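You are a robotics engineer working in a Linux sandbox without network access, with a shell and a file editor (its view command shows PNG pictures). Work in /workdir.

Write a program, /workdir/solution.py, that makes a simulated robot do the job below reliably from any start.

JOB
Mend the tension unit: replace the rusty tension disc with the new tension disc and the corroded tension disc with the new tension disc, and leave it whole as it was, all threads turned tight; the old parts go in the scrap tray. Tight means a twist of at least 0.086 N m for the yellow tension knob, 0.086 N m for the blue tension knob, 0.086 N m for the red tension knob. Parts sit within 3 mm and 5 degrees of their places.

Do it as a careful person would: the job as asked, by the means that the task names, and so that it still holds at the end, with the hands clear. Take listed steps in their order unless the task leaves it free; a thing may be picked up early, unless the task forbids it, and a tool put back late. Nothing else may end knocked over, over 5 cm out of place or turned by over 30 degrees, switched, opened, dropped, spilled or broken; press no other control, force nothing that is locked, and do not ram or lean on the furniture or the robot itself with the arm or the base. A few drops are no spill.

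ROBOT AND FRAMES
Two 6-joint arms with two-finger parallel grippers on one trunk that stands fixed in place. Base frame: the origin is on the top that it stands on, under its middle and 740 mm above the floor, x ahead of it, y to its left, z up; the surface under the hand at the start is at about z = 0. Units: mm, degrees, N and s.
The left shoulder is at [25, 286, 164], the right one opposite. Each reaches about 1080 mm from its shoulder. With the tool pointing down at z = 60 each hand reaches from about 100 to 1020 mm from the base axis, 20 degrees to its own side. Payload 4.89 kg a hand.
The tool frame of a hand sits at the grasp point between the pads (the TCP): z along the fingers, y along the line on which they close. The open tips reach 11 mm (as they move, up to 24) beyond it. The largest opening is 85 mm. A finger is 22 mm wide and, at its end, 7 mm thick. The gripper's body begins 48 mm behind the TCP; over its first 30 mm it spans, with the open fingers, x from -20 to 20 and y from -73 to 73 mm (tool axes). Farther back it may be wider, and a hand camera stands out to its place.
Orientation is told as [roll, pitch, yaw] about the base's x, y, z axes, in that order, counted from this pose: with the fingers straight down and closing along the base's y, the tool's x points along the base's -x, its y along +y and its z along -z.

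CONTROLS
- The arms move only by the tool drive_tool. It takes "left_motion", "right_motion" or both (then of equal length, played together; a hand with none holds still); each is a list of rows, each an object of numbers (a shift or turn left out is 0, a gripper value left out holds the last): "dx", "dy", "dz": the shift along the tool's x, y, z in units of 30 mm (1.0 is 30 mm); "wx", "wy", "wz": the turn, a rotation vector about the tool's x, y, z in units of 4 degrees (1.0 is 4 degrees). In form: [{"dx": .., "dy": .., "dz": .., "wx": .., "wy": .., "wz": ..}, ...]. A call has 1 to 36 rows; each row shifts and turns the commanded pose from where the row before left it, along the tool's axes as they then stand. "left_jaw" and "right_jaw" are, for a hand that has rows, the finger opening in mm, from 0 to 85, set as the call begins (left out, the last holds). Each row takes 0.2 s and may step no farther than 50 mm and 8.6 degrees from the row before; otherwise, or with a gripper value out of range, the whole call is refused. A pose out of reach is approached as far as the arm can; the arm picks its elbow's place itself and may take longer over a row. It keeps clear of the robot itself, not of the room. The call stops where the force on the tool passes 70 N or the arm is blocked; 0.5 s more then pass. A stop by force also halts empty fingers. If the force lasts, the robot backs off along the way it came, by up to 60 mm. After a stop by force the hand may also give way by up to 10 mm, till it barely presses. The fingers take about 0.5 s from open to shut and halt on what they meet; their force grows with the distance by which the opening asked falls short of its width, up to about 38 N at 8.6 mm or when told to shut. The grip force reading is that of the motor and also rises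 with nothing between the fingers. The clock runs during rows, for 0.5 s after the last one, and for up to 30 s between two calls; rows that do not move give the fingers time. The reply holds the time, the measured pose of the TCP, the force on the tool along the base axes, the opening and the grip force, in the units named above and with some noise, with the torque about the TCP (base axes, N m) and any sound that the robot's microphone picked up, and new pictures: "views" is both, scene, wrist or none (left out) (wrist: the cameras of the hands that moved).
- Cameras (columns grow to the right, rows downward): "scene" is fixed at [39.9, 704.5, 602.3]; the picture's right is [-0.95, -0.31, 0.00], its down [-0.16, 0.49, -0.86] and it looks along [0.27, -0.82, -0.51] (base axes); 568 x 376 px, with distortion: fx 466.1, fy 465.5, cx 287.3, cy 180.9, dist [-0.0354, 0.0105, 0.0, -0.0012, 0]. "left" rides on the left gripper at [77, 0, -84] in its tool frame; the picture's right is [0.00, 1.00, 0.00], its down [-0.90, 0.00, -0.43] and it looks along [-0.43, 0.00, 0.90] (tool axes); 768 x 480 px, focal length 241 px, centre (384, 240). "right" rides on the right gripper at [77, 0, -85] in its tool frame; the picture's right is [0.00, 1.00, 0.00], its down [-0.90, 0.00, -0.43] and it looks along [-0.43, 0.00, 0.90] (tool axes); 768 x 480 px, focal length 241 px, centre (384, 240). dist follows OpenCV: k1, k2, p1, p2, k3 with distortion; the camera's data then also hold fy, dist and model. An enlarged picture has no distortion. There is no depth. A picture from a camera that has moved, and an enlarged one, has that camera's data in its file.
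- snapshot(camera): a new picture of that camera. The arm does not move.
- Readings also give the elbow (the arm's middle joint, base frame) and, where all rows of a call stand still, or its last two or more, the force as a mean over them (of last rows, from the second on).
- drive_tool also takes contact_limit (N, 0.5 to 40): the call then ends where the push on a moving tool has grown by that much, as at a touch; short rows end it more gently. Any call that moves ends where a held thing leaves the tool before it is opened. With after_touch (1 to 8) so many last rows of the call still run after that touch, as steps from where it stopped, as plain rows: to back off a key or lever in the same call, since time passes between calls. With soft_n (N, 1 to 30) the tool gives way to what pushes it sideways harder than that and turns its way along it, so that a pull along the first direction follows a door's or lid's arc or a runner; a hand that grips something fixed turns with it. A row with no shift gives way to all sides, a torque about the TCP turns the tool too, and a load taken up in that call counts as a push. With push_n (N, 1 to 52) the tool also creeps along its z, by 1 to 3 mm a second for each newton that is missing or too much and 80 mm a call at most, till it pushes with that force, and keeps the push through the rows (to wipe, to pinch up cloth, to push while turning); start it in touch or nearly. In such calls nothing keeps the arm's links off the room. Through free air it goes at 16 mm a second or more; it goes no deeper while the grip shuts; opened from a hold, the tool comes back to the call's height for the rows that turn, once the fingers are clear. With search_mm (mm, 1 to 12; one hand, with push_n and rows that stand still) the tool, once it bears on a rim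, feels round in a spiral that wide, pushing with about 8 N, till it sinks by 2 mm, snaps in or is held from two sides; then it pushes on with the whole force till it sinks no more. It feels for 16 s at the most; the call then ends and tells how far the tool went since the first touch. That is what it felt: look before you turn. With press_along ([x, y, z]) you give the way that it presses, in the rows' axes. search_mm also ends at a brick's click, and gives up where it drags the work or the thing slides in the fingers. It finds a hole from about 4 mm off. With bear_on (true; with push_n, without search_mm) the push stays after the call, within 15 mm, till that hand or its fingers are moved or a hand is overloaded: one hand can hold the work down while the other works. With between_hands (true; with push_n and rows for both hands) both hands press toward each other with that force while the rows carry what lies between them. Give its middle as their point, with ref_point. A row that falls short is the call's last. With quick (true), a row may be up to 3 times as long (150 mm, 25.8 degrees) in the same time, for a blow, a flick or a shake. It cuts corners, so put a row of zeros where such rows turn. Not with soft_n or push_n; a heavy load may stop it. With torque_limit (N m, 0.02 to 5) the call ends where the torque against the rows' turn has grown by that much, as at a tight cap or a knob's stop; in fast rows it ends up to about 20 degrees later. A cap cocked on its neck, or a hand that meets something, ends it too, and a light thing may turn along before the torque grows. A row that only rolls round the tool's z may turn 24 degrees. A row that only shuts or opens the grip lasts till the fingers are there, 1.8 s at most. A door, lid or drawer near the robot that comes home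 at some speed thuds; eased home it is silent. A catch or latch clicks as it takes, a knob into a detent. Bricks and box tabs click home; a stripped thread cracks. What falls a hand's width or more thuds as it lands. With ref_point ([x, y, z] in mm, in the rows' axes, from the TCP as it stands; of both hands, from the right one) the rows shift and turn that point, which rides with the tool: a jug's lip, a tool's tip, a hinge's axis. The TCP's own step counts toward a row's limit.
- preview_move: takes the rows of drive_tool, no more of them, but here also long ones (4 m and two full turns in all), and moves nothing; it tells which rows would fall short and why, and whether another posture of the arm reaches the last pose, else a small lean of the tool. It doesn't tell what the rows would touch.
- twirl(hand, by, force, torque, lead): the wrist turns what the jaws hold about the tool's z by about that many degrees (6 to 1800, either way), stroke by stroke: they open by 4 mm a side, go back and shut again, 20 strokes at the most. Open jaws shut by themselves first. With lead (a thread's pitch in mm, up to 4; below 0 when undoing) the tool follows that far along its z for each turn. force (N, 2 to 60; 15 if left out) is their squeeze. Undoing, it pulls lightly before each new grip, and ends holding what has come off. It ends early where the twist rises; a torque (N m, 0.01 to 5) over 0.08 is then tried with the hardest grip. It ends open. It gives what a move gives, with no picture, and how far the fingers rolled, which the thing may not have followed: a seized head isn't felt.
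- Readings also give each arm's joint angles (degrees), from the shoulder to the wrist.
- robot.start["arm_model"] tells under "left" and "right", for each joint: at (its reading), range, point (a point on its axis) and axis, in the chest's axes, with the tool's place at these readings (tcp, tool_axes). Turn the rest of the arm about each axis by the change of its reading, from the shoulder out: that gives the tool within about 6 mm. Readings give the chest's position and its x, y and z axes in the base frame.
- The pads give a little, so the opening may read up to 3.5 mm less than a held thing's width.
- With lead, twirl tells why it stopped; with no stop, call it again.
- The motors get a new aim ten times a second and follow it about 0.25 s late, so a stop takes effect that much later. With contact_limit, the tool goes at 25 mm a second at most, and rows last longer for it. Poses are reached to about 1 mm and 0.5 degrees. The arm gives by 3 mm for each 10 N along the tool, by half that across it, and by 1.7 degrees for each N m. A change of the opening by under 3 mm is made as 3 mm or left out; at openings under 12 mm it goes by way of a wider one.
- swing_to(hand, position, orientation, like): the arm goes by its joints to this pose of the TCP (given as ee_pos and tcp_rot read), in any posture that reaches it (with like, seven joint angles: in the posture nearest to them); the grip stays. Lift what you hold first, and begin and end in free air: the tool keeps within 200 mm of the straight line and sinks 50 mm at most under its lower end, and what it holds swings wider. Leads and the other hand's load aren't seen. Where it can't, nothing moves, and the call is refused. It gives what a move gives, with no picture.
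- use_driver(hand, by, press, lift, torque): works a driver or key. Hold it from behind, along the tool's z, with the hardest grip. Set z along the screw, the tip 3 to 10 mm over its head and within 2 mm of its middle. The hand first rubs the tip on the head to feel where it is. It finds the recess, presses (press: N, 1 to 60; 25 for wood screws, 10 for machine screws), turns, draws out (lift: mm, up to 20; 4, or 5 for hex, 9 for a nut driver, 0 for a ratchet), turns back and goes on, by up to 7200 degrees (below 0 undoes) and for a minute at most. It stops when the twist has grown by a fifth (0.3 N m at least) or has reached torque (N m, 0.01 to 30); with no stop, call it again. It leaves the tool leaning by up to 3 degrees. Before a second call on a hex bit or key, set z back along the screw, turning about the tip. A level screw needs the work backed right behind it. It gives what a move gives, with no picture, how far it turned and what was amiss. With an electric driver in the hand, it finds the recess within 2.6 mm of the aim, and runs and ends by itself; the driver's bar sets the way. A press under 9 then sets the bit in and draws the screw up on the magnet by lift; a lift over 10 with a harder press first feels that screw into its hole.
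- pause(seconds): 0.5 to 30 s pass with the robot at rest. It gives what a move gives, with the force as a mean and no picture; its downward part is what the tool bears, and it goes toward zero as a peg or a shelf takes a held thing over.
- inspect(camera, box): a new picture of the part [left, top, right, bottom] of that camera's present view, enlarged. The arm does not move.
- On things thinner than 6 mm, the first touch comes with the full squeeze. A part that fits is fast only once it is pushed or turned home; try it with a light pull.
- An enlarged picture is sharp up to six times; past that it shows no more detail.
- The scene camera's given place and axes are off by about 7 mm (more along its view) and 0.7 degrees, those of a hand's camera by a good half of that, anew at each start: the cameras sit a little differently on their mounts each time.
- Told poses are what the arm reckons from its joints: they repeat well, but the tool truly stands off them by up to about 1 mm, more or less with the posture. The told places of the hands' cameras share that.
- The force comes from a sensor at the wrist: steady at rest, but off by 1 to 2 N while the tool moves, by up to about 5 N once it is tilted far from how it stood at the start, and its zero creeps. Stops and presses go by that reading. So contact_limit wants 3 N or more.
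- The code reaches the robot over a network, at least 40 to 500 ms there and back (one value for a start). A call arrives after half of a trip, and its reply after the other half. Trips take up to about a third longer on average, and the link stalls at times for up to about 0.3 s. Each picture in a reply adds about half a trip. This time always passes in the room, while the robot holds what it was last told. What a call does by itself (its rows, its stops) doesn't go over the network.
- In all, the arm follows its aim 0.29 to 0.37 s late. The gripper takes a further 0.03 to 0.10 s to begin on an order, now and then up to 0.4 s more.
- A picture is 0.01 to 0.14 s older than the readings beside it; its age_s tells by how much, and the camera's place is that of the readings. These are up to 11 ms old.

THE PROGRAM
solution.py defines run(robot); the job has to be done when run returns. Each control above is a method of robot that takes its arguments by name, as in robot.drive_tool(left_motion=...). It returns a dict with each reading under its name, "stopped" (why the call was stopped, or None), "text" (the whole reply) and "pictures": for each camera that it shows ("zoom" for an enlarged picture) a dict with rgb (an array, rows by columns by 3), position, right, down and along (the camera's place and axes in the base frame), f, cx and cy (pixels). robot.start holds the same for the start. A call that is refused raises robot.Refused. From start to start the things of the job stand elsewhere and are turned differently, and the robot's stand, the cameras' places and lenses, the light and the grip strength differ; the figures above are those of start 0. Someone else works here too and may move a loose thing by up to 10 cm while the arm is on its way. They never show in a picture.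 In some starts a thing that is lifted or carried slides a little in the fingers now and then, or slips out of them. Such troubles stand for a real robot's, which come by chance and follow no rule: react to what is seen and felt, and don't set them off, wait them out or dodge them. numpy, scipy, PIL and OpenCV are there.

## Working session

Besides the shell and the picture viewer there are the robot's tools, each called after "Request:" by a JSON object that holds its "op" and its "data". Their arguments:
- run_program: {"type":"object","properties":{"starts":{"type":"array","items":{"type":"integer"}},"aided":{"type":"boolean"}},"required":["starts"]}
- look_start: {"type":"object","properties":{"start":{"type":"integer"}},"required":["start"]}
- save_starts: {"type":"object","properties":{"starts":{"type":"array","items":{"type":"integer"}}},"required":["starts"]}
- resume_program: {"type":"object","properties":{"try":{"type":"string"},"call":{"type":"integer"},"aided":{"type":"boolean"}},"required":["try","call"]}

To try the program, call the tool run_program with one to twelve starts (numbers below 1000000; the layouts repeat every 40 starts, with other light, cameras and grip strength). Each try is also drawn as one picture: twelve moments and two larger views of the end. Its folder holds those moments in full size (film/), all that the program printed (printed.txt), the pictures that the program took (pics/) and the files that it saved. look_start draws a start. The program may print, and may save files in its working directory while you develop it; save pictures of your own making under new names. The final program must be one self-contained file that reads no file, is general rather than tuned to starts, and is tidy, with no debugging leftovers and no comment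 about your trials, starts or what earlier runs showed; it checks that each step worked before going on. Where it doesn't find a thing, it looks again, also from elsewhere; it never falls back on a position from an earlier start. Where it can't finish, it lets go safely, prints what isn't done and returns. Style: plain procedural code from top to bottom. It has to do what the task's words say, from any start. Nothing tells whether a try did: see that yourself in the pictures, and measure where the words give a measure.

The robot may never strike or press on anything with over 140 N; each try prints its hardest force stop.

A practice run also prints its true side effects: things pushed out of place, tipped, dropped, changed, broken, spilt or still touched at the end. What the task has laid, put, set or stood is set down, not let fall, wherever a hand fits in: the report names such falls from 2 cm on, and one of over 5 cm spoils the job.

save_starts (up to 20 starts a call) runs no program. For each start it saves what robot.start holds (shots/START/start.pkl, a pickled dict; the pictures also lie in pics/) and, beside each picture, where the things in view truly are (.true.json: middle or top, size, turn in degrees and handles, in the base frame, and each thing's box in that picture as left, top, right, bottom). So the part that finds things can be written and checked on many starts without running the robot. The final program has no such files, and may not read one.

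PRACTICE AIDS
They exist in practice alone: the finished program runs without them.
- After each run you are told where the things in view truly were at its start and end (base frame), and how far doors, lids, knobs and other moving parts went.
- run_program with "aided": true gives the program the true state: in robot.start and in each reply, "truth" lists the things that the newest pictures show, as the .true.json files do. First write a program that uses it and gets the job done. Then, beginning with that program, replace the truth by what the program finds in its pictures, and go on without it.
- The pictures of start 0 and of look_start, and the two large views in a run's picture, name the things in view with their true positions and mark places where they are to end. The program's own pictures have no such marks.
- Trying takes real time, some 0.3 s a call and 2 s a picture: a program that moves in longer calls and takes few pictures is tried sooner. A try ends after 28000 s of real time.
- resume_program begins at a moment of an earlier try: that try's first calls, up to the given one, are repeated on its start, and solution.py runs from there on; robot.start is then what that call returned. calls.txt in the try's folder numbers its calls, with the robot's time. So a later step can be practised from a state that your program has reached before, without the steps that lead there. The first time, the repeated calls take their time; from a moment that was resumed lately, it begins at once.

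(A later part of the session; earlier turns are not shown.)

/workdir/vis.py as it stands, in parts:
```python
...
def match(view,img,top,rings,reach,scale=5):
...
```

```bash
cd /workdir && ls runs/032_start137 runs/032_start137/pics | head -50; cat x9.py; tail -n 70 runs/032_start137/calls.txt | cut -c1-220
```

```text
runs/032_start137:
calls.txt
film
film.png
log.txt
pics
printed.txt
solution.py
states.pkl
v0002.jpg
v0015.jpg
v0016.jpg
v0022.jpg
views.pkl

runs/032_start137/pics:
291_right.json
291_right.png
293_zoom.json
293_zoom.png
306_zoom.json
306_zoom.png
307_zoom.json
307_zoom.png
314_zoom.json
314_zoom.png

# resume harness: thread on the tilted new disc, logging every move
_drive=drive
def drive(rows,hand='right',**o):
    r=_drive(rows,hand,**o); R=S.reading
    print(R['right_ee_pos'],R['right_tcp_rot'],R['right_ft_force'],R['right_finger_gap'],'stop' if r else '',[t['centre'] for t in R.get('truth') or [] if t['name']=='blue tension knob'])
    return r
def mend(to_do):
    for a,v in _pk.load(open('/workdir/v/s137.pkl','rb')).items():
        if a!='camera': setattr(S,a,v)
    view,(place,axes)=corrected(S.robot.start['pictures']['right'],S.mount),pose()
    S.camera=axes.T@(view['place']-place),axes.T@view['axes']
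    home=S.tops['yellow']-UP*38
    part=new_part('new disc','disc','steel',pose()[0]-UP*15.9,home)
    S.open_post,S.stack,S.spots='yellow',[part],[from_unit(112,-58,S.mat)]
    note_grip(part)
    thread_on(part); print(part.held_axis)
    rise()
213 390.9 s drive_tool
214 393.4 s drive_tool
215 395.7 s drive_tool
216 397.8 s drive_tool
217 400.1 s drive_tool
218 403.1 s drive_tool
219 404.6 s drive_tool
220 405.1 s snapshot
221 406.7 s drive_tool
222 407.1 s inspect
223 409.0 s drive_tool
224 411.5 s drive_tool
225 414.2 s drive_tool
226 416.1 s drive_tool
227 417.6 s drive_tool
228 418.1 s inspect
229 418.9 s inspect
230 421.7 s drive_tool
231 424.8 s drive_tool
232 426.2 s drive_tool
233 430.3 s drive_tool
234 430.8 s inspect
235 432.4 s drive_tool
236 433.7 s drive_tool
237 435.1 s drive_tool
238 436.4 s drive_tool
239 440.5 s drive_tool
240 441.9 s drive_tool
241 443.2 s drive_tool
242 444.5 s drive_tool
243 447.0 s drive_tool
244 448.7 s drive_tool
245 452.7 s drive_tool
246 455.0 s drive_tool
247 457.1 s drive_tool
248 457.5 s snapshot
249 459.1 s drive_tool
250 459.5 s inspect
251 461.5 s drive_tool
252 462.9 s drive_tool
253 464.2 s drive_tool
254 465.5 s drive_tool
255 466.8 s drive_tool
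256 468.1 s drive_tool
257 469.4 s drive_tool
258 470.7 s drive_tool
259 472.1 s drive_tool
260 474.7 s drive_tool
261 476.4 s drive_tool
262 478.2 s drive_tool
263 478.7 s inspect
264 479.4 s inspect
265 481.2 s drive_tool
266 483.5 s drive_tool
267 485.8 s drive_tool
268 488.1 s drive_tool
269 490.3 s drive_tool
270 490.8 s inspect
271 492.8 s drive_tool
272 494.2 s drive_tool
273 495.5 s drive_tool
274 496.8 s drive_tool
275 498.1 s drive_tool
276 499.4 s drive_tool
277 502.6 s drive_tool
278 505.9 s drive_tool
279 512.6 s drive_tool
280 514.5 s drive_tool
281 516.9 s drive_tool
282 519.5 s drive_tool
```

```bash
cd /workdir && diff old2/final_030.py clean.py; cat p1_head.py p2_move.py
```

```text
935,939c935,944
<     """The tool pose that holds the part level with its top at this place."""
<     lean = np.cross(upright() @ part.held_axis, UP)
<     degrees = np.degrees(np.arcsin(min(1, np.linalg.norm(lean))))
<     axes = turn(lean / np.linalg.norm(lean) * degrees) @ upright() if 1.5 < degrees < 16 else upright()
<     return top - axes @ part.offset, axes
---
>     """The tool pose that holds the part level with its top at this place.
> 
>     A disc is hardly levelled sideways: its hole has play, and leaning fingers would push the next knob.
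>     """
>     lean = np.degrees(np.cross(UP, part.held_axis))
>     lean *= 1.5 < np.linalg.norm(lean) < 16
>     if part.kind == "disc":
>         lean[0] = np.clip(lean[0], -2, 2)
>     axes = upright() @ turn(lean)
>     return top - 2 * UP - axes @ (part.offset - 2 * part.held_axis), axes
"""Mend the tension unit: swap the rusty and the corroded disc for new ones.

The right hand does the work and finds everything with its own camera. For each
old disc it takes off the parts above it and stands them on the mat, lays the old
disc in the scrap tray, fits a new one, rebuilds the stack and tightens the knob.
Lengths are in mm, angles in degrees. A part's place is the middle of its top face.
"""
from itertools import chain, product
from types import SimpleNamespace

import cv2
import numpy as np
from scipy import ndimage
from scipy.optimize import least_squares
from scipy.spatial.transform import Rotation

# Parts. rims: the circles seen from above, as (radius, depth under the top face).
# tips: how far under the top face the fingertips reach when they grip.
KINDS = {
    "knob": SimpleNamespace(width=25.0, height=16.0, tips=13.0, rims=[(3.35, 0), (11.5, 0)]),
    "upturned knob": SimpleNamespace(rims=[(3.35, 0), (8.4, 0)]),
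    "spring": SimpleNamespace(width=17.0, height=18.0, tips=14.0, rims=[(3.72, 0), (7.0, 0)]),
    "upturned spring": SimpleNamespace(rims=[(3.72, 0), (9.0, 0)]),
    "disc": SimpleNamespace(width=30.0, height=4.0, tips=7.5, rims=[(4.08, 0), (14.95, 1.45)]),
}
KNOB_OUTLINE = [(11.5, 0), (12.5, 1), (12.5, 12), (8.4, 16)]
UPPER_DISC_TIPS = 4.4                                  # any deeper, and the disc under it is gripped too
# The stack on a post, from the top: kind, and depth of its top under that of the tight knob.
STACK = [("knob", 0.0), ("spring", 16.0), ("disc", 34.0), ("disc", 38.0)]
POST_DEPTH, PLATE_DEPTH, MAT_DEPTH = 5.0, 56.0, 86.0   # under the top of a tight knob
POST_SPACING = 65.0
UNIT_SIZE, PEG_HEIGHT = (86.0, 218.0), 12.0
TRAY_SIZE, TRAY_RIM, TRAY_FLOOR = (150.0, 110.0), 22.0, 4.0
PITCH, THREAD_LENGTH = 1.0, 6.4
TIGHTEN_TO = 0.17                                      # N m, twice the twist that counts as tight
WRIST_RANGE = 160.0                                    # how far the wrist may roll either way
# Colours, as hue range in degrees and least saturation.
COLOURS = {"red": (-15, 12, 0.5), "rusty": (12, 36, 0.55), "yellow": (38, 76, 0.5),
           "green": (105, 185, 0.2), "corroded": (120, 185, 0.22), "blue": (200, 250, 0.45)}
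MAT_COLOUR = np.array([67.0, 118.0, 96.0])             # in white light
KNOBS = ("yellow", "blue", "red")
OLD_DISCS = ("rusty", "corroded")

UP = np.array([0.0, 0.0, 1.0])
DOWN_POSE = np.diag([-1.0, 1.0, -1.0])
ANGLES = np.linspace(0, 2 * np.pi, 96, endpoint=False)
COMPASS = np.stack([np.cos(ANGLES), np.sin(ANGLES), 0 * ANGLES], -1)
LOOKOUT = 270.0    # the height from which the hand first looks over the table
LANE = 75.0        # parts are carried along the unit this far from its posts
FAR_SIDE = 225.0   # the hand keeps this near to the posts, clear of what stands behind the board
LEVEL = [(0, 0)]
ASLANT = LEVEL + list(22 * COMPASS[::12, :2])

S = SimpleNamespace()   # the robot, its last reading, and what has been found so far


class Trouble(Exception):
    """A step did not work and cannot be put right."""


class Lost(Exception):
    """The part is not where it was: it has slipped, toppled or been moved."""


# ---------------------------------------------------------------- moving

def turn(vector):
    return Rotation.from_rotvec(vector, degrees=True).as_matrix()


def turn_between(a, b):
    """Rotation vector from orientation a to b, in a's axes."""
    return Rotation.from_matrix(a.T @ b).as_rotvec(degrees=True)


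def upright(yaw=0.0):
    """Fingers straight down, closing along the row of posts, plus a yaw."""
    return turn(UP * (S.yaw + yaw)) @ DOWN_POSE


def pose(hand="right"):
    axes = Rotation.from_euler("xyz", S.reading[hand + "_tcp_rot"], degrees=True).as_matrix()
    return np.array(S.reading[hand + "_ee_pos"], float), axes @ DOWN_POSE


def gap():
    return S.reading["right_finger_gap"]


def upward_force():
    return S.reading["right_ft_force"][2]


def wrist_angle():
    return S.reading["right_joint angles"][6]


def apart(a, b):
    """The level distance between places."""
    return np.linalg.norm(np.subtract(a, b)[..., :2], axis=-1)


def finger_reach(opening):
    """How far the fingertips stand beyond the TCP."""
    return np.interp(opening, [0, 18, 24, 30, 40, 60, 85], [23.8, 24, 23.9, 23.4, 22.4, 18.6, 10.6])


def row(shift=(0, 0, 0), spin=(0, 0, 0)):
    values = np.r_[np.divide(shift, 30), np.divide(spin, 4)]
    return dict(zip(("dx", "dy", "dz", "wx", "wy", "wz"), map(float, values)))


def drive(rows, hand="right", **options):
    """Plays the rows; returns why they were stopped, or None."""
    for first in range(0, len(rows), 36):
        S.reading = S.robot.drive_tool(**{hand + "_motion": rows[first:first + 36]}, **options)
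        if S.reading["stopped"]:
            S.aim[hand] = pose(hand)
            break
    if hand == "right" and S.held and gap() < S.held.grip - 2.5:
        part, S.held = S.held, None
        part.top = held_top(part)
        raise Lost(f"the {part.name} has slipped out of the fingers")
    return S.reading["stopped"]


def glide(place, axes=None, step=30.0, hand="right", **options):
    """A straight move; the wrist rolls whichever way its joint allows."""
    start, start_axes = S.aim[hand]
    place, axes = np.array(place, float), start_axes if axes is None else axes
    change = start_axes.T @ axes
    roll = np.degrees(np.arctan2(change[1, 0] - change[0, 1], change[0, 0] + change[1, 1]))
    lean = turn_between(np.eye(3), change @ turn(-roll * UP))
    if hand == "right" and abs(roll) > 10 and abs(wrist_angle() + roll) > 175:
        roll -= np.copysign(360, roll)
    count = int(max(1, np.ceil(np.linalg.norm(place - start) / step),
                    np.ceil((abs(roll) + np.linalg.norm(lean)) / 8)))
    way = [start_axes @ turn(lean * k / count) @ turn(roll * UP * k / count) for k in range(count + 1)]
    rows = [row(a.T @ (place - start) / count, turn_between(a, b)) for a, b in zip(way, way[1:])]
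    S.aim[hand] = place, axes
    return drive(rows, hand, **options)


def move(place, axes=None, step=30.0, hand="right", **options):
    """A move through free air, which has to arrive."""
    stopped = glide(place, axes, step, hand, **options)
    now, now_axes = pose(hand)
    if stopped or np.linalg.norm(now - place) > 8 or np.linalg.norm(turn_between(now_axes, S.aim[hand][1])) > 4:
        S.aim[hand] = now, now_axes
        raise Trouble(f"the {hand} hand did not reach {np.round(place)} ({stopped or 'out of reach'})")


def roll(degrees, rate=24.0, first=(), **options):
    """Plays the first rows, then rolls the hand; clockwise seen from above is positive."""
    count = max(1, int(np.ceil(abs(degrees) / rate)))
    place, axes = S.aim["right"]
    S.aim["right"] = place, axes @ turn(UP * degrees)
    return drive([*first] + [row(spin=UP * degrees / count)] * count, **options)


def at_height(z, place=None):
    place = S.aim["right"][0] if place is None else place
    return np.array([place[0], place[1], z])


def feel_down(z, step=1.0, limit=4.0):
    """Lowers the hand toward height z; tells whether it met something."""
    before = upward_force()
    return bool(glide(at_height(z), step=step, contact_limit=limit)) or upward_force() > before + limit


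def settle(tolerance=0.3):
    """Nudges the arm till it reads what it was told: its joints stick a little."""
    (place, axes), before = S.aim["right"], upward_force()
    for attempt in range(8):
        now, now_axes = pose()
        miss, twist = place - now, turn_between(now_axes, axes)
        if np.abs(miss).max() < tolerance + 0.03 * attempt and np.abs(twist).max() < 0.5:
            return
        nudge = row(0.6 * axes.T @ miss, 0.6 * twist * (np.abs(twist) > 0.3))
        if drive([nudge], contact_limit=8) or upward_force() > before + 6:
            return


def set_jaws(opening):
    drive([row()] * 3, right_jaw=float(np.clip(opening, 0, 85)))


def let_go():
    width, S.held = gap(), None
    set_jaws(width + 10)


def rise():
    """Straight up, to where the fingers and what they hold clear the knobs."""
    if S.aim["right"][0][2] < S.high - 1:
        move(at_height(S.high), step=12)


def go_over(place, z, axes=None, opening=None):
    """Takes the hand over the unit and then down to height z at this place; sets the opening if it is empty."""
    rise()
    jaws = {} if opening is None or S.held else {"right_jaw": float(opening)}
    move(at_height(max(z, S.high), place), upright() if axes is None else axes, step=40, **jaws)
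    if z < S.high:
        move(at_height(z, place), step=20)


def unit_frame(place):
    """Across and along the row of posts, from the middle of the unit."""
    return ((np.asarray(place) - S.middle) @ turn(UP * S.yaw))[..., :2]


def from_unit(across, along, z):
    return at_height(z, S.middle + turn(UP * S.yaw) @ [across, along, 0])


def over_unit(place, margin=0.0):
    return np.all(np.abs(unit_frame(place)) < np.add([45, 112], margin), axis=-1)


def go_to_look(place, z):
    """Takes the open hand as near over a place as there is room to roll it."""
    go_over(from_unit(*np.clip(unit_frame(place), [20, -280], [FAR_SIDE - 85, 200]), 0), z, opening=85)


def carry(goal):
    """Carries the held part to above the goal, low over the mat wherever the unit allows."""
    here = S.aim["right"][0]
    lane = [from_unit(LANE, unit_frame(p)[1], 0) for p in (here, goal) if unit_frame(p)[0] < LANE]
    stops = [here, *lane, goal] if apart(goal, here) > 40 else [here, goal]
    for a, b in zip(stops, stops[1:]):
        z = S.high if over_unit(np.linspace(a, b, 30), 25).any() else S.low
        if abs(S.aim["right"][0][2] - z) > 1:
            move(at_height(z), step=12)
        move(at_height(z, b), upright(), step=18)
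```

```bash
cd /workdir && wc runs/032_start137/log.txt && tail -c 5000 runs/032_start137/log.txt; cat dbg.py
```

```text
  16  207 1505 runs/032_start137/log.txt
> thread_on({name=new disc, top=[220.9, 25.6, 118.5], axis=[0.0, 0.0, 1.0], offset=[-0.06, 0.06, 15.9]}) t=457.1
  > look_in_hand({name=new disc, top=[220.9, 25.6, 118.5], axis=[0.0, 0.0, 1.0], offset=[-0.06, 0.06, 15.9]}) t=459.1
    locate(view#2, disc, [220.36, 24.98, 119.1], 10) = {top=[220.74, 24.59, 118.45], axis=[-0.01, 0.0, 1.0], seen=0.797, score=0.813}
  look_in_hand() = True
  . #12 t=474.7 [220.2, 25.5, 109.7] [-0.1, -0.2, 0.2] F [0.1, -0.1, -0.5] gap 30.0 stopped in row 9 (right hand): 
  > follow_unit() t=474.7
    locate(view#15, knob, [220.23, -39.93, 95.0], 12) = {top=[220.82, -40.1, 95.0], axis=[-0.0, -0.0, 1.0], seen=0.776, score=0.855}
    locate(view#16, knob, [220.2, -104.97, 95.0], 12) = {top=[220.76, -105.07, 95.0], axis=[-0.0, 0.0, 1.0], seen=0.682, score=0.795}
  > look_in_hand({name=new disc, top=[220.9, 25.6, 118.5], axis=[0.0, 0.0, 1.0], offset=[-0.43, -0.34, 16.55]}) t=490.3
    locate(view#22, disc, [220.74, 24.59, 118.45], 10) = {top=[220.78, 24.59, 118.39], axis=[-0.01, 0.0, 1.0], seen=0.771, score=0.810}
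  look_in_hand() = True
  . #30 t=505.9 [219.9, 25.0, 83.8] [-0.1, 0.2, -0.2] F [0.4, -0.2, -1.1] gap 30.0 stopped in row 12 (right hand): 
  . #31 t=512.6 [221.2, 25.4, 73.1] [-0.3, 0.3, -0.2] F [-0.2, 0.0, 0.2] gap 30.0 ght hand): it sank and bears again, or is held from two sides; the com
  . #32 t=514.5 [221.2, 25.4, 73.1] [-0.3, 0.3, -0.2] F [-0.2, 0.8, -0.1] gap 40.4 
> withdraw() t=516.9
mount [-1.25  1.   -5.02  0.14 -0.14 -0.22] real 100


# ---- development shim
import functools as _ft, time as _time, pickle as _pk
_log=open('log.txt','w')
def _p(*a):
    print(*a,file=_log,flush=True)
def _f(x):
    if isinstance(x,np.ndarray): return str(np.round(x,2).tolist()) if x.size<10 else 'arr'
    if isinstance(x,SimpleNamespace): return '{'+', '.join(k+'='+_f(v) for k,v in vars(x).items() if k in('name','top','axis','seen','score','offset','place','long','short','angle','pose'))+'}'
    if isinstance(x,dict): return 'view#%s'%x.get('n') if 'rgb' in x else str({k:_f(v) for k,v in x.items()})
    if isinstance(x,(list,tuple)): return '['+', '.join(_f(v) for v in x[:6])+']'
    if isinstance(x,(float,np.floating)): return '%.3f'%x
    return str(x)
_depth=[0]
def _wrap(name,enter):
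    fn=globals()[name]
    @_ft.wraps(fn)
    def w(*a,**k):
        if enter: _p('  '*_depth[0]+'> %s(%s) t=%s'%(name,', '.join(_f(x) for x in a),S.reading['clock']))
        _depth[0]+=1
        try: r=fn(*a,**k)
        except Exception as e:
            _depth[0]-=1; _p('  '*_depth[0]+'! %s %r'%(name,e)); raise
        _depth[0]-=1
        if r is not None or not enter: _p('  '*_depth[0]+'%s(%s) = %s'%(name,'' if enter else ', '.join(_f(x) for x in a),_f(r)))
        return r
    globals()[name]=w
for _n in ('find_unit','calibrate','touch_knob','old_discs_on','find_new_discs','survey','tip_over','pinpoint','places_like','find_tray','free_spots','pick','set_down','park','scrap','thread_on','unscrew','tighten','screw_on','find_again','withdraw','replace_disc','follow_unit','shift_unit','look_in_hand'):
    if _n in globals(): _wrap(_n,True)
for _n in ('locate','tray_in','disc_state','stroke','note_unit','locate_lying_spring','locate_lying_knob','roomiest_grip','reach_for'):
    if _n in globals(): _wrap(_n,False)
class _Spy:
    def __init__(s,r): s.r=r; s.start=r.start; s.Refused=r.Refused; s.n=0; s.views={}; s.states={}
    def __getattr__(s,name):
        fn=getattr(s.r,name)
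        def w(**k):
            s.states[s.n]=_pk.dumps({a:b for a,b in vars(S).items() if a not in('robot','reading')})
            r=fn(**k); s.n+=1
            for c,p in (r.get('pictures') or {}).items():
                p['n']=s.n
                cv2.imwrite('v%04d.jpg'%s.n,p['rgb'][...,::-1],[1,97])
                s.views[s.n]=dict({a:b for a,b in p.items() if a!='rgb'},mount=S.mount,gain=S.gain,camera=S.camera,pose=pose(),gap=gap(),truth=r.get('truth'))
            if name in('drive_tool','twirl') and 'right_motion' in k and (r['stopped'] or 'right_jaw' in k and not any(any(x.values()) for x in k['right_motion']) or max(map(abs,r['right_ft_force']))>8):
                _p('  '*_depth[0]+'. #%d t=%s'%(s.n,r['clock']),r['right_ee_pos'],r['right_tcp_rot'],'F',r['right_ft_force'],'gap',r['right_finger_gap'],(r['stopped'] or '')[:90].replace('the force on the tool changed by as much as was asked','CONTACT').split('CONTACT')[0][-70:])
            x=[l for l in r.get('text','').split('\n') if any(t in l.lower() for t in('sound','thud','crack','click','heard'))]
            if x: _p('  '*_depth[0]+'SOUND #%d'%s.n,x)
            return r
        return w
_run=run
def run(robot):
    spy=_Spy(robot); t=_time.time()
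    if 'right' not in (robot.start.get('pictures') or {}):
        spy.start=dict(robot.start,pictures=robot.snapshot(camera='right')['pictures'])
    try: _run(spy)
    finally:
        _pk.dump(spy.views,open('views.pkl','wb')); _pk.dump(spy.states,open('states.pkl','wb')); _p('mount',S.mount.round(2),'real',round(_time.time()-t))
```

View /workdir/runs/032_start137/film.png

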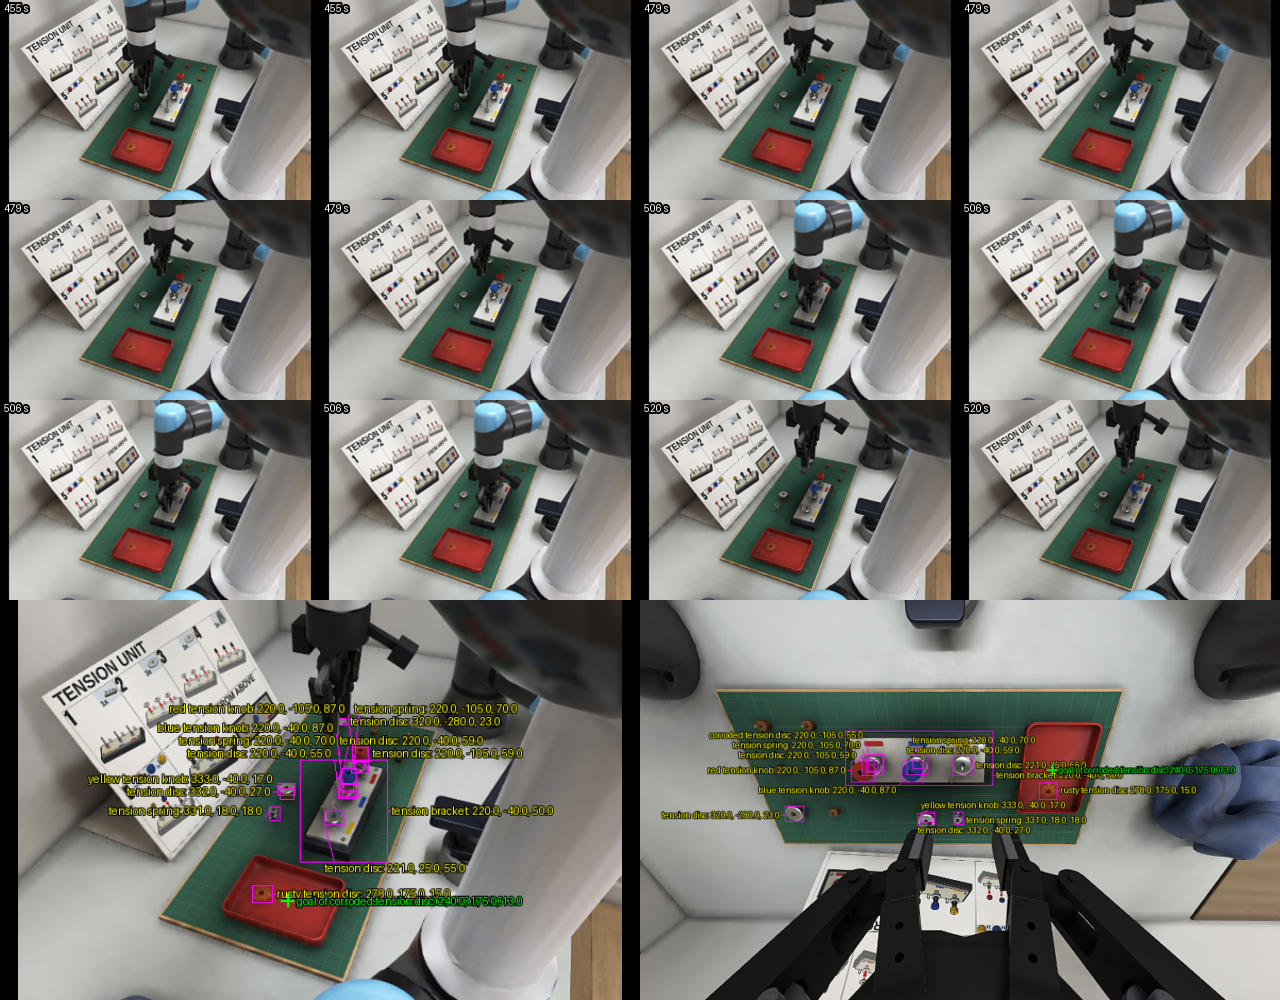

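```bash
cd /workdir && ls runs | tail -5; cat runs/031_start137/log.txt; cat runs/031_start137/printed.txt; diff runs/031_start137/solution.py runs/032_start137/solution.py; ls runs/031_start137
```

```text
030_start751
030_start865
030_start994
031_start137
032_start137
> thread_on({name=new disc, top=[220.9, 25.6, 118.5], axis=[0.0, 0.0, 1.0], offset=[-0.06, 0.06, 15.9]}) t=457.1
  > look_in_hand({name=new disc, top=[220.9, 25.6, 118.5], axis=[0.0, 0.0, 1.0], offset=[-0.06, 0.06, 15.9]}) t=459.1
    locate(view#2, disc, [220.36, 24.98, 119.1], 10) = {top=[221.06, 24.91, 119.39], axis=[-0.02, 0.19, 0.98], seen=0.828, score=0.586}
  look_in_hand() = True
  . #13 t=479.5 [220.2, 22.2, 74.4] [10.5, 1.2, 0.3] F [0.0, 1.3, 0.0] gap 29.2 stopped in row 4 (right hand): 
  . #14 t=481.4 [220.1, 23.8, 74.3] [10.3, 1.2, 0.3] F [-0.6, 4.5, -0.6] gap 37.9 
> withdraw() t=483.7
mount [-1.25  1.   -5.02  0.14 -0.14 -0.22] real 59
[220.5, 25.1, 135.1] [-0.2, 0.2, 0.2] [-0.7, -0.1, -1.3] 29.2  [[220.0, -40.0, 87.0]]
[220.3, 21.9, 114.8] [10.8, 1.2, 0.3] [0.0, 0.1, -1.0] 29.2  [[220.0, -40.0, 87.0]]
[220.3, 21.9, 113.9] [10.8, 1.2, 0.3] [-0.2, 0.1, -0.9] 29.2  [[220.0, -40.0, 87.0]]
[220.3, 21.9, 113.9] [10.8, 1.2, 0.3] [-0.2, 0.0, -0.9] 29.2  [[220.0, -40.0, 87.0]]
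[220.4, 22.0, 115.0] [10.8, 1.2, 0.3] [0.2, 0.3, -1.1] 29.2  [[220.0, -40.0, 87.0]]
[219.3, 21.6, 115.0] [10.8, 1.2, 0.3] [-0.4, 0.5, -1.1] 29.2  [[220.0, -40.0, 87.0]]
[219.9, 22.4, 113.7] [10.8, 1.2, 0.3] [-0.6, -0.5, -1.4] 29.2  [[220.0, -40.0, 87.0]]
[219.9, 22.3, 113.8] [10.8, 1.2, 0.3] [-0.4, -0.4, -1.2] 29.2  [[220.0, -40.0, 87.0]]
[219.9, 22.5, 114.8] [10.8, 1.2, 0.3] [-0.6, -0.2, -1.3] 29.2  [[220.0, -40.0, 87.0]]
[219.9, 22.3, 104.8] [10.8, 1.2, 0.3] [0.3, -0.4, -1.0] 29.2  [[220.0, -40.0, 87.0]]
[220.2, 22.3, 75.5] [10.8, 1.2, 0.3] [-0.3, -0.2, -0.4] 29.2  [[220.0, -40.0, 87.0]]
[220.2, 22.2, 74.4] [10.5, 1.2, 0.3] [0.0, 1.3, 0.0] 29.2 stop [[220.0, -40.0, 87.0]]
[220.1, 23.8, 74.3] [10.3, 1.2, 0.3] [-0.6, 4.5, -0.6] 37.9  [[220.0, -43.0, 87.0]]
[ 0.02211442  0.18575153 -0.98234786]
[220.3, 22.3, 134.9] [10.5, 1.2, 0.2] [-0.3, 0.5, -1.6] 38.9  [[220.0, -44.0, 87.0]]
The tension unit is mended.
[220.0, 21.3, 249.6] [10.5, 1.2, 0.2] [-0.4, 0.1, -0.8] 38.9  [[220.0, -44.0, 87.0]]
935,939c935,944
<     """The tool pose that holds the part level with its top at this place."""
<     lean = np.cross(upright() @ part.held_axis, UP)
<     degrees = np.degrees(np.arcsin(min(1, np.linalg.norm(lean))))
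<     axes = turn(lean / np.linalg.norm(lean) * degrees) @ upright() if 1.5 < degrees < 16 else upright()
<     return top - axes @ part.offset, axes
---
>     """The tool pose that holds the part level with its top at this place.
> 
>     A disc is hardly levelled sideways: its hole has play, and leaning fingers would push the next knob.
>     """
>     lean = np.degrees(np.cross(UP, part.held_axis))
>     lean *= 1.5 < np.linalg.norm(lean) < 16
>     if part.kind == "disc":
>         lean[0] = np.clip(lean[0], -2, 2)
>     axes = upright() @ turn(lean)
>     return top - 2 * UP - axes @ (part.offset - 2 * part.held_axis), axes
calls.txt
film
film.png
log.txt
pics
printed.txt
solution.py
states.pkl
v0002.jpg
views.pkl
```

```bash
cd /workdir && cat p3_see.py
```

```text
# ---------------------------------------------------------------- seeing

def corrected(picture, mount):
    """The picture with its camera's place and axes put right by the mount's error."""
    told = np.column_stack([picture["right"], picture["down"], picture["along"]])
    told = Rotation.from_matrix(told).as_matrix()
    return dict(picture, place=picture["position"] + told @ mount[:3], axes=told @ turn(mount[3:]))


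def project(view, points):
    d = (np.asarray(points, float) - view["place"]) @ view["axes"]
    return d[..., :2] / np.maximum(d[..., 2:], 1) * view["f"] + [view["cx"] - 0.5, view["cy"] - 0.5]


def on_plane(view, pixels, z):
    d = (np.asarray(pixels, float) - [view["cx"] - 0.5, view["cy"] - 0.5]) / view["f"]
    ray = np.concatenate([d, np.ones_like(d[..., :1])], -1) @ view["axes"].T
    return view["place"] + ray * (z - view["place"][2]) / ray[..., 2:]


def in_view(view, point, margin=0):
    pixel = project(view, point)
    return np.all((pixel > margin) & (pixel < np.subtract(view["rgb"].shape[1::-1], margin)), axis=-1)


def sample(image, pixels):
    pixels = pixels.astype(np.float32)
    return cv2.remap(image, pixels[..., 0], pixels[..., 1], cv2.INTER_LINEAR, borderMode=cv2.BORDER_REPLICATE)


def camera_from_tool(place, axes):
    """Where the camera is when the tool has this pose."""
    return dict(place=place + axes @ S.camera[0], axes=axes @ S.camera[1])


def developed(picture):
    """The picture without the light's colour cast, and with its camera's true place."""
    return corrected(dict(picture, rgb=np.uint8(np.minimum(picture["rgb"] * S.gain, 255))), S.mount)


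def snapshot():
    return developed(S.robot.snapshot(camera="right")["pictures"]["right"])


def close_up(point, half_width=64):
    """An enlarged picture around a point; half_width is in pixels of the whole picture."""
    wide = S.robot.start["pictures"]["right"]
    half = np.array([half_width, half_width * 0.625])
    middle = project(dict(wide, **camera_from_tool(*pose())), point)
    middle = np.clip(middle, half, wide["rgb"].shape[1::-1] - half)
    box = [int(x) for x in np.r_[middle - half, middle + half]]
    return developed(S.robot.inspect(camera="right", box=box)["pictures"]["zoom"])


def is_colour(rgb, name, strength=1.0):
    """Which pixels have this colour; a lower strength lets in those that glare has made pale."""
    hue, saturation, value = cv2.split(cv2.cvtColor(rgb.astype(np.float32) / 255, cv2.COLOR_RGB2HSV))
    if name == "steel":
        return (saturation < 0.275) & ~is_colour(rgb, "green")
    low, high, least = COLOURS[name]
    return ((hue - low) % 360 < high - low) & (saturation > least * strength) & (value > 0.08)


def blobs(view, mask, z, least=15):
    """Each patch of the mask laid on height z: its middle, long and short side, and direction."""
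    found = []
    for outline in cv2.findContours(mask.astype(np.uint8), cv2.RETR_EXTERNAL, cv2.CHAIN_APPROX_NONE)[0]:
        if cv2.contourArea(outline) >= least:
            middle, sides, angle = cv2.minAreaRect(np.float32(on_plane(view, outline[:, 0], z)[:, :2]))
            found.append(SimpleNamespace(place=np.array([*middle, z]), long=max(sides), short=min(sides),
                                         angle=angle if sides[0] > sides[1] else angle + 90))
    return found


def mat_region(view):
    """The green mat with all that stands on it."""
    green = ndimage.binary_opening(is_colour(view["rgb"], "green"), iterations=2)
    labels, count = ndimage.label(green)
    region = np.zeros(green.shape, np.uint8)
    if count:
        sizes = np.bincount(labels.ravel())[1:]
        pixels = np.argwhere(np.isin(labels, 1 + np.flatnonzero(sizes > 0.1 * sizes.max())))
        cv2.fillConvexPoly(region, cv2.convexHull(np.int32(pixels[:, ::-1])), 1)
    return region > 0


def circle(top, radius, depth=0.0, lean=(0, 0)):
    return top + (radius * COMPASS - depth * UP) @ turn([*lean, 0]).T


def colour_share(view, points, name, strength=1.0):
    return is_colour(sample(view["rgb"], project(view, points)[None]), name, strength).mean()


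def plane_grid(middle, half, scale):
    steps = np.arange(-int(half * scale), int(half * scale) + 1) / scale
    return middle + np.stack([*np.meshgrid(steps, steps), np.zeros((len(steps),) * 2)], -1)


def tones_of(view):
    return cv2.GaussianBlur(np.sqrt(view["rgb"].astype(np.float32) / 255), (0, 0), 0.9)


def edge_field(view, grid, faint=0.012):
    """The edges on a level grid, each as a complex number of twice its direction; faint ones count less."""
    flat = cv2.GaussianBlur(sample(tones_of(view), project(view, grid)), (0, 0), 0.8)
    edge = ((cv2.Sobel(flat, -1, 1, 0) / 8 + 1j * cv2.Sobel(flat, -1, 0, 1) / 8) ** 2).sum(-1)
    strength = np.sqrt(np.abs(edge))
    return edge / (strength * (strength + faint) + 1e-9) * in_view(view, grid, 2)


def rim_matches(view, top, rims, reach, least, leans=LEVEL, scale=5):
    """Places level with top and within reach where the edges run along the rims: score, place and lean."""
    edge = edge_field(view, plane_grid(top, reach + max(sum(rim) for rim in rims) + 4, scale))
    size, found = len(edge) - 2 * int(reach * scale), []
    for lean in leans:
        pattern = np.zeros((size, size), complex)
        for radius, depth in rims:
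            seen = on_plane(view, project(view, circle(top, radius, depth, lean)), top[2]) - top
            tangent = (np.roll(seen, -1, 0) - np.roll(seen, 1, 0)) @ [1, 1j, 0]
            cells = np.clip(np.round(seen * scale).astype(int) + size // 2, 0, size - 1)
            np.add.at(pattern, (cells[:, 1], cells[:, 0]), -np.exp(2j * np.angle(tangent)) / len(ANGLES) / len(rims))
        scores = sum(cv2.matchTemplate(np.float32(part(edge)), np.float32(part(pattern)), cv2.TM_CCORR)
                     for part in (np.real, np.imag))
        found += [(*peak, lean) for peak in peaks(plane_grid(top, reach, scale), scores, least)]
    return found


def coil_matches(view, middle, reach, least, scale=5):
    """Places within reach with a small patch of bold stripes, as of a spring on its side: score and place."""
    grid = plane_grid(middle, reach + 10, scale)
    edge = edge_field(view, grid, 0.06)
    near, around = (np.abs(ndimage.gaussian_filter(edge, width * scale, mode="constant")) for width in (5, 12))
    return peaks(grid, near - around, least)


def peaks(grid, scores, least):
    """The places that score better than all around them, each after its score."""
    best = (scores == ndimage.maximum_filter(scores, 21)) & (scores > least)
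    return list(zip(scores[best], grid[best]))


def coarseness(view, point):
    """How much coarser the picture is at this point than a tenth of a millimetre a pixel."""
    return max(1.0, 10 * np.linalg.norm(point - view["place"]) / view["f"])


def rim_edges(view, tones, top, lean, rim, band):
    """The sharpest edge within a band around each point of a rim, and a weight for it."""
    offsets = np.linspace(-band, band, 25) * coarseness(view, top)
    pixels = project(view, np.stack([circle(top, rim[0] + x, rim[1], lean) for x in offsets], 1))
    slope = np.linalg.norm(np.gradient(sample(tones, pixels), band / 12, axis=1), axis=-1)
    slope = ndimage.gaussian_filter1d(slope, 1.0, axis=1, mode="nearest")
    i, k = np.arange(len(ANGLES)), slope[:, 1:-1].argmax(1) + 1
    before, peak, after = slope[i, k - 1], slope[i, k], slope[i, k + 1]
    clear = (peak > before) & (peak > after) & (peak > 0.05)
    shift = np.where(clear, (before - after) / (2 * (before - 2 * peak + after) - 1e-9), 0)
    edges = pixels[i, k] + (pixels[i, k + 1] - pixels[i, k - 1]) / 2 * shift[:, None]
    return edges, clear * np.minimum(peak / 0.2, 1)


def rim_misses(view, top, lean, rim, edges):
    axes = turn([*lean, 0])
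    local = dict(view, place=axes.T @ (view["place"] - top), axes=axes.T @ view["axes"])
    return np.linalg.norm(on_plane(local, edges, -rim[1])[:, :2], axis=1) - rim[0]


def locate(view, kind, near, reach, heights=(0,), free=False, least=0.45, leans=LEVEL):
    """Fits a part's rims to the picture. With free, its height and lean are fitted as well.

    Gives its top, its axis and the share of the rims that was seen, or None.
    """
    rims = KINDS[kind].rims
    starts = [match for dz in heights for match in rim_matches(view, near + UP * dz, rims, reach, least, leans)]
    if not starts:
        return None
    score, top, lean = max(starts, key=lambda match: match[0])
    tones, first = tones_of(view), np.r_[top, lean]
    stiffness = np.array([0, 0, 0.01, 0.005, 0.005] if free else [0, 0, 50, 50, 50])
    fit = first
    for band in (1.0, 0.7, 0.45, 0.35) if free else (0.6, 0.45, 0.35):
        found = [rim_edges(view, tones, fit[:3], fit[3:], rim, band) for rim in rims]
        weights = np.concatenate([weight for _, weight in found])

        def misses(x):
            return np.concatenate([rim_misses(view, x[:3], x[3:], rim, edges)
                                   for rim, (edges, _) in zip(rims, found)])

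        fit = least_squares(lambda x: np.r_[misses(x) * weights, (x - first) * stiffness], fit,
                            loss="cauchy", f_scale=0.06 * coarseness(view, near)).x
    seen = np.mean((np.abs(misses(fit)) < 0.15 * coarseness(view, near)) & (weights > 0))
    if seen < 0.4:
        return None
    return SimpleNamespace(top=fit[:3], axis=turn([*fit[3:], 0]) @ UP, seen=seen, score=score)


def locate_lying_spring(view, near):
    """A spring on its side, by its coils: its middle and the direction from its wide to its narrow end, or None."""
    stripes = coil_matches(view, near, 10, 0.13)
    if not stripes:
        return None
    middle = max(stripes, key=lambda match: match[0])[1]
    grid = plane_grid(middle, 16, 5)
    edge = edge_field(view, grid, 0.06) * (apart(grid, middle) < 15)
    twice = np.angle((edge * np.abs(edge) ** 2).sum())
    weight = np.maximum((edge * np.exp(-1j * twice)).real - 0.35, 0) + 1e-9
    middle, axes = np.average(grid, axis=(0, 1), weights=weight), turn(UP * np.degrees(twice / 2))
    along, across, _ = np.moveaxis((grid - middle) @ axes, -1, 0)
    spread = np.average(across ** 2, weights=weight)
    if spread > 5.8 ** 2:
        return None
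    taper = np.average(along * (across ** 2 - spread), weights=weight)
    return SimpleNamespace(top=middle, axis=-np.sign(taper) * axes[:, 0])


def outline_of(points):
    """The middle of level points, and how far they reach from it in each direction."""
    reach = (points @ COMPASS.T).max(0)
    middle = at_height(points[0, 2], 2 * reach @ COMPASS / len(COMPASS))
    return middle, reach - COMPASS @ middle


def locate_lying_knob(view, near, colour):
    """A knob on its side or aslant, by its outline: its middle and the direction from foot to top, or None."""
    grid = plane_grid(near, 30, 4)
    patch = ndimage.binary_opening(is_colour(sample(view["rgb"], project(view, grid)), colour), iterations=3)
    if not patch.any():
        return None
    middle, reach = outline_of(grid[patch])
    body = np.concatenate([circle(UP * 7, *rim) for rim in KNOB_OUTLINE])
    for tilt, tolerance in ((90, 0.45), (52, 0.6)):
        poses = [turn(np.cross(UP, way) * tilt) for way in COMPASS]
        shapes = [on_plane(view, project(view, middle + body @ axes.T), near[2]) for axes in poses]
        misses = np.array([reach - outline_of(shape)[1] for shape in shapes])
        best = misses.std(1).argmin()
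        if misses[best].std() < tolerance and abs(misses[best].mean()) < 2:
            return SimpleNamespace(top=middle, axis=poses[best] @ UP)
    return None
```

```bash
cd /workdir && python3 - <<'E'
import glob,re
tot=0;bad=0
for f in sorted(glob.glob('runs/02[3-9]_*/log.txt')):
    L=open(f).read().split('\n')
    for i,l in enumerate(L):
        m=re.match(r'( *)> thread_on\(\{name=([^,]*)',l)
        if m:
            ind=len(m.group(1)); j=i+1; blk=[]
            while j<len(L) and (len(L[j])-len(L[j].lstrip()))>ind: blk.append(L[j]); j+=1
            tot+=1
            n=sum('> look_in_hand' in b for b in blk)
            if n>1 and not any('park' in b for b in blk):
                bad+=1
                print(f,m.group(2),n)
                for b in blk:
                    if b.strip().startswith('. #') or 'locate' in b and 'knob' not in b: print('    ',b.strip()[:190])
print(tot,bad)
E
```

```text
runs/023_start0/log.txt yellow post's spring 2
     locate(view#424, spring, [219.54, 76.06, 125.9], 10) = {top=[219.21, 76.35, 126.65], axis=[0.0, 0.0, 1.0], seen=0.932, score=0.783}
     . #434 t=751.0 [220.0, 75.4, 117.7] [-0.2, 0.2, 0.0] F [-0.3, 0.2, -0.2] gap 16.8 stopped in row 8 (right hand):
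     locate(view#444, spring, [219.21, 76.35, 126.65], 10) = {top=[219.22, 76.35, 126.63], axis=[0.0, 0.0, 1.0], seen=0.932, score=0.796}
     . #456 t=777.8 [219.6, 75.6, 89.4] [-0.1, -0.2, 0.0] F [-0.5, 0.2, 0.6] gap 16.8 stopped in row 6 (right hand):
     . #457 t=779.3 [219.6, 75.6, 89.4] [-0.1, -0.2, 0.0] F [-0.5, -0.2, 0.1] gap 27.3
runs/024_start36/log.txt yellow post's spring 2
     locate(view#271, spring, [269.83, 25.55, 125.28], 10) = {top=[269.83, 24.97, 125.81], axis=[-0.0, -0.0, 1.0], seen=0.901, score=0.726}
     . #276 t=398.6 [270.9, 25.3, 117.6] [-0.1, -0.2, 0.1] F [-0.1, 0.4, 0.7] gap 16.8 stopped in row 7 (right hand):
     locate(view#286, spring, [269.83, 24.97, 125.81], 10) = {top=[269.89, 24.97, 125.81], axis=[0.01, -0.0, 1.0], seen=0.885, score=0.705}
     . #290 t=418.8 [270.6, 25.7, 89.4] [0.2, 0.3, 0.1] F [0.2, -0.1, 1.0] gap 16.8 stopped in row 6 (right hand):
     . #291 t=420.3 [270.6, 25.6, 89.3] [0.2, 0.3, 0.1] F [0.0, -0.1, 0.4] gap 26.4
runs/026_start32/log.txt yellow knob 2
     . #317 t=493.5 [220.4, 25.3, 116.6] [0.1, 0.0, 0.1] F [-0.4, 0.5, 0.0] gap 24.8 stopped in row 7 (right hand):
     . #330 t=511.8 [220.0, 24.7, 111.5] [0.1, 0.0, 0.1] F [-0.6, -0.3, 0.9] gap 24.8 stopped in row 10 (right hand):
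     . #331 t=513.5 [220.0, 24.7, 111.5] [0.1, 0.0, 0.1] F [-0.7, -0.4, 0.5] gap 35.2
runs/026_start32/log.txt red post's spring 2
     locate(view#616, spring, [219.41, -104.33, 125.58], 10) = {top=[219.02, -105.1, 126.49], axis=[0.01, -0.01, 1.0], seen=0.870, score=0.737}
     . #626 t=1038.6 [220.2, -105.3, 116.9] [-0.1, -0.2, -0.3] F [-0.3, 0.4, 1.1] gap 16.8 stopped in row 8 (right hand):
     locate(view#636, spring, [219.02, -105.1, 126.49], 10) = {top=[219.14, -105.1, 126.38], axis=[0.01, -0.01, 1.0], seen=0.896, score=0.723}
     . #643 t=1063.2 [219.8, -104.6, 88.4] [0.1, 0.2, 0.2] F [-0.8, -0.5, 1.6] gap 16.8 stopped in row 4 (right hand):
     . #644 t=1064.8 [219.8, -104.6, 88.4] [0.1, 0.2, 0.2] F [-0.8, -0.3, 1.2] gap 26.8
runs/026_start32/log.txt red knob 2
     . #670 t=1103.0 [220.3, -105.2, 116.7] [0.1, 0.0, 0.0] F [-0.9, -0.6, 0.6] gap 24.8 stopped in row 6 (right hand):
     . #690 t=1128.2 [219.7, -104.7, 116.4] [0.1, 0.0, 0.0] F [-0.3, -0.5, 0.4] gap 24.8 stopped in row 7 (right hand):
     . #691 t=1132.7 [219.7, -105.1, 111.6] [0.2, 0.0, 0.0] F [-0.9, 0.2, 1.2] gap 24.8 ght hand): it sank and bears again, or is held from two sides; the com
     . #692 t=1134.3 [219.7, -105.1, 111.5] [0.1, 0.0, 0.0] F [-0.8, 0.0, 1.0] gap 34.8
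runs/026_start40/log.txt red knob 2
     . #590 t=967.5 [220.8, -54.7, 116.4] [0.1, 0.0, 0.3] F [-0.1, 0.3, 0.3] gap 24.8 stopped in row 8 (right hand):
     . #607 t=989.0 [220.2, -55.0, 112.3] [0.0, 0.0, -0.3] F [0.0, 0.4, 1.2] gap 24.8 stopped in row 10 (right hand):
     . #608 t=990.6 [220.2, -55.0, 112.2] [0.0, 0.0, -0.3] F [0.4, 0.9, 0.8] gap 34.9
runs/026_start45/log.txt yellow post's spring 2
     locate(view#287, spring, [269.88, 25.63, 125.6], 10) = {top=[269.38, 25.35, 126.67], axis=[0.01, -0.0, 1.0], seen=0.901, score=0.692}
     . #294 t=487.9 [271.3, 25.4, 117.6] [-0.1, 0.2, 0.1] F [-0.1, -0.1, 0.1] gap 16.3 stopped in row 7 (right hand):
     locate(view#304, spring, [269.38, 25.35, 126.67], 10) = {top=[269.53, 25.35, 126.55], axis=[0.01, -0.0, 1.0], seen=0.906, score=0.701}
     . #310 t=512.9 [271.0, 25.5, 89.2] [-0.2, 0.0, 0.1] F [-0.3, -0.2, 0.4] gap 16.3 stopped in row 4 (right hand):
     . #311 t=514.7 [271.0, 25.5, 89.2] [-0.2, 0.0, 0.1] F [-0.2, -0.1, 0.2] gap 26.4
runs/026_start45/log.txt yellow knob 2
     . #336 t=555.0 [271.1, 25.5, 117.6] [0.0, 0.2, 0.1] F [-0.3, 0.0, 0.4] gap 24.8 stopped in row 7 (right hand):
     . #349 t=574.9 [270.0, 25.2, 112.3] [0.0, 0.2, 0.1] F [-0.5, 0.4, 0.7] gap 24.8 stopped in row 10 (right hand):
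     . #350 t=576.6 [269.9, 25.2, 112.2] [0.0, 0.1, 0.1] F [-0.2, 0.3, 0.5] gap 34.8
runs/026_start45/log.txt red knob 2
     . #647 t=1136.0 [271.0, -104.5, 116.9] [0.0, -0.2, 0.3] F [-0.6, 0.0, 0.1] gap 24.8 stopped in row 8 (right hand):
     . #667 t=1163.1 [271.3, -104.2, 116.9] [0.0, 0.1, 0.3] F [-0.8, -0.1, 0.0] gap 24.8 stopped in row 7 (right hand):
     . #668 t=1168.8 [270.9, -104.6, 112.2] [-0.4, 0.4, 0.3] F [-0.8, -0.1, 0.5] gap 24.8 ght hand): it sank and bears again, or is held from two sides; the com
     . #669 t=1170.5 [270.9, -104.6, 112.2] [-0.4, 0.4, 0.3] F [-0.2, 0.3, -0.1] gap 34.8
runs/026_start79/log.txt new disc 2
     locate(view#506, disc, [270.13, -104.47, 119.29], 10) = {top=[270.1, -104.12, 119.68], axis=[-0.0, -0.01, 1.0], seen=0.833, score=0.820}
     . #516 t=842.6 [271.6, -105.0, 109.9] [-0.2, -0.1, 0.2] F [-0.5, 0.1, 0.7] gap 30.0 stopped in row 8 (right hand):
     locate(view#526, disc, [270.1, -104.12, 119.68], 10) = {top=[270.12, -104.12, 119.7], axis=[0.01, -0.01, 1.0], seen=0.823, score=0.815}
     . #535 t=869.8 [271.3, -104.9, 73.0] [0.1, 0.2, 0.2] F [-0.4, 0.1, 1.1] gap 30.0 stopped in row 6 (right hand):
     . #536 t=871.4 [271.2, -104.9, 73.0] [0.1, 0.2, 0.2] F [-0.4, 0.0, 1.1] gap 39.7
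runs/027_start52/log.txt red knob 2
     . #779 t=1341.9 [221.2, -53.4, 116.8] [-0.1, 0.1, 0.3] F [0.5, -1.1, 1.5] gap 24.4 stopped in row 7 (right hand):
     . #791 t=1360.4 [220.7, -53.9, 111.9] [0.1, -0.1, 0.3] F [-0.5, -2.8, 1.3] gap 24.4 stopped in row 10 (right hand):
     . #792 t=1361.9 [221.0, -53.5, 112.0] [0.1, -0.1, 0.3] F [1.1, -0.7, 0.8] gap 34.4
runs/027_start53/log.txt yellow knob 2
     . #398 t=544.3 [270.4, 25.6, 118.4] [-0.2, 0.0, 0.2] F [-0.2, -0.7, 0.0] gap 24.4 stopped in row 8 (right hand):
     . #414 t=562.2 [270.2, 25.6, 118.3] [0.2, -0.1, 0.2] F [-0.1, -1.2, -0.9] gap 24.4 stopped in row 8 (right hand):
     . #415 t=571.1 [270.0, 25.2, 113.9] [-0.1, 0.1, -0.2] F [-0.5, -0.5, -0.2] gap 24.4 ght hand): it sank and bears again, or is held from two sides; the com
     . #416 t=572.6 [270.0, 25.2, 113.9] [-0.1, 0.1, -0.2] F [-0.1, -0.5, -0.5] gap 34.4
runs/027_start55/log.txt red knob 2
     . #946 t=1527.0 [220.5, -54.6, 117.0] [-0.1, 0.0, -0.1] F [-0.3, 0.3, 0.0] gap 24.8 stopped in row 7 (right hand):
     . #962 t=1547.5 [220.1, -54.8, 117.3] [-0.1, 0.0, -0.1] F [0.3, 0.2, -0.7] gap 24.8 stopped in row 7 (right hand):
     . #963 t=1558.7 [217.8, -55.6, 112.0] [0.1, 0.0, -1.1] F [-0.1, 0.6, -0.2] gap 24.4 ght hand): it sank and bears again, or is held from two sides; the com
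     . #964 t=1560.3 [217.8, -55.6, 112.0] [0.1, 0.0, -1.1] F [-0.3, 0.4, -0.6] gap 34.3
runs/027_start72/log.txt new disc 2
     locate(view#318, disc, [218.35, 24.86, 115.57], 10) = {top=[218.53, 25.31, 115.65], axis=[-0.0, 0.0, 1.0], seen=0.828, score=0.819}
     . #327 t=519.4 [219.8, 25.2, 97.3] [0.1, 0.1, 0.1] F [0.0, -0.3, -0.3] gap 29.1 stopped in row 7 (right hand):
     locate(view#337, disc, [218.53, 25.31, 115.65], 10) = {top=[218.52, 25.32, 115.6], axis=[-0.0, 0.0, 1.0], seen=0.833, score=0.805}
     . #343 t=545.3 [219.9, 25.5, 76.8] [-0.1, 0.0, 0.2] F [-0.4, -0.3, 0.9] gap 29.1 stopped in row 5 (right hand):
     . #344 t=547.0 [219.9, 25.5, 76.8] [-0.2, 0.0, 0.2] F [-0.1, -0.4, 0.2] gap 39.2
runs/027_start72/log.txt yellow post's upper disc 2
     locate(view#359, disc, [219.38, 25.46, 119.29], 10) = {top=[219.68, 25.31, 119.47], axis=[-0.01, 0.0, 1.0], seen=0.786, score=0.793}
     . #370 t=588.5 [218.9, 25.2, 93.3] [-0.1, 0.0, 0.2] F [-0.1, 0.2, -0.7] gap 29.6 stopped in row 7 (right hand):
     locate(view#380, disc, [219.68, 25.31, 119.47], 10) = {top=[219.7, 25.31, 119.46], axis=[-0.0, 0.0, 1.0], seen=0.781, score=0.791}
     . #390 t=618.2 [218.5, 25.6, 78.8] [-0.1, 0.0, 0.2] F [-0.2, 0.0, 0.3] gap 29.6 stopped in row 4 (right hand):
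     . #391 t=619.9 [218.4, 25.5, 78.8] [-0.1, 0.0, 0.2] F [-0.3, -0.1, 0.4] gap 40.0
runs/027_start72/log.txt yellow post's spring 2
     locate(view#410, spring, [218.96, 25.06, 124.79], 10) = {top=[218.67, 25.4, 125.49], axis=[0.0, 0.01, 1.0], seen=0.938, score=0.741}
     . #414 t=657.9 [220.0, 25.1, 118.1] [0.1, 0.1, -0.2] F [-0.1, -0.4, -0.1] gap 16.4 stopped in row 8 (right hand):
     locate(view#424, spring, [218.67, 25.4, 125.49], 10) = {top=[218.68, 25.4, 125.48], axis=[0.0, 0.01, 1.0], seen=0.932, score=0.766}
     . #428 t=679.5 [219.7, 25.2, 98.9] [0.0, -0.2, 0.1] F [-0.7, -0.4, -0.9] gap 16.4 stopped in row 8 (right hand):
     . #429 t=687.7 [217.9, 24.7, 89.3] [0.3, -0.5, 0.1] F [1.0, 0.9, 1.3] gap 16.4 ght hand): it sank and bears again, or is held from two sides; the com
     . #430 t=689.4 [217.9, 24.6, 89.3] [0.3, -0.5, 0.1] F [0.2, 0.2, 0.4] gap 26.4
runs/027_start72/log.txt yellow knob 2
     . #452 t=726.1 [219.2, 25.1, 116.3] [-0.2, 0.0, 0.1] F [0.0, 0.2, 0.0] gap 24.4 stopped in row 8 (right hand):
     . #468 t=747.9 [219.1, 24.8, 116.0] [0.0, 0.1, 0.1] F [-0.3, 0.1, -0.3] gap 24.4 stopped in row 7 (right hand):
     . #469 t=758.9 [217.0, 23.9, 111.5] [0.5, -0.1, 0.1] F [-0.4, 1.0, -0.4] gap 24.4 ght hand): it sank and bears again, or is held from two sides; the com
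     . #470 t=760.6 [217.0, 24.0, 111.4] [0.4, -0.1, 0.1] F [0.2, -0.2, -0.5] gap 34.4
275 17
```

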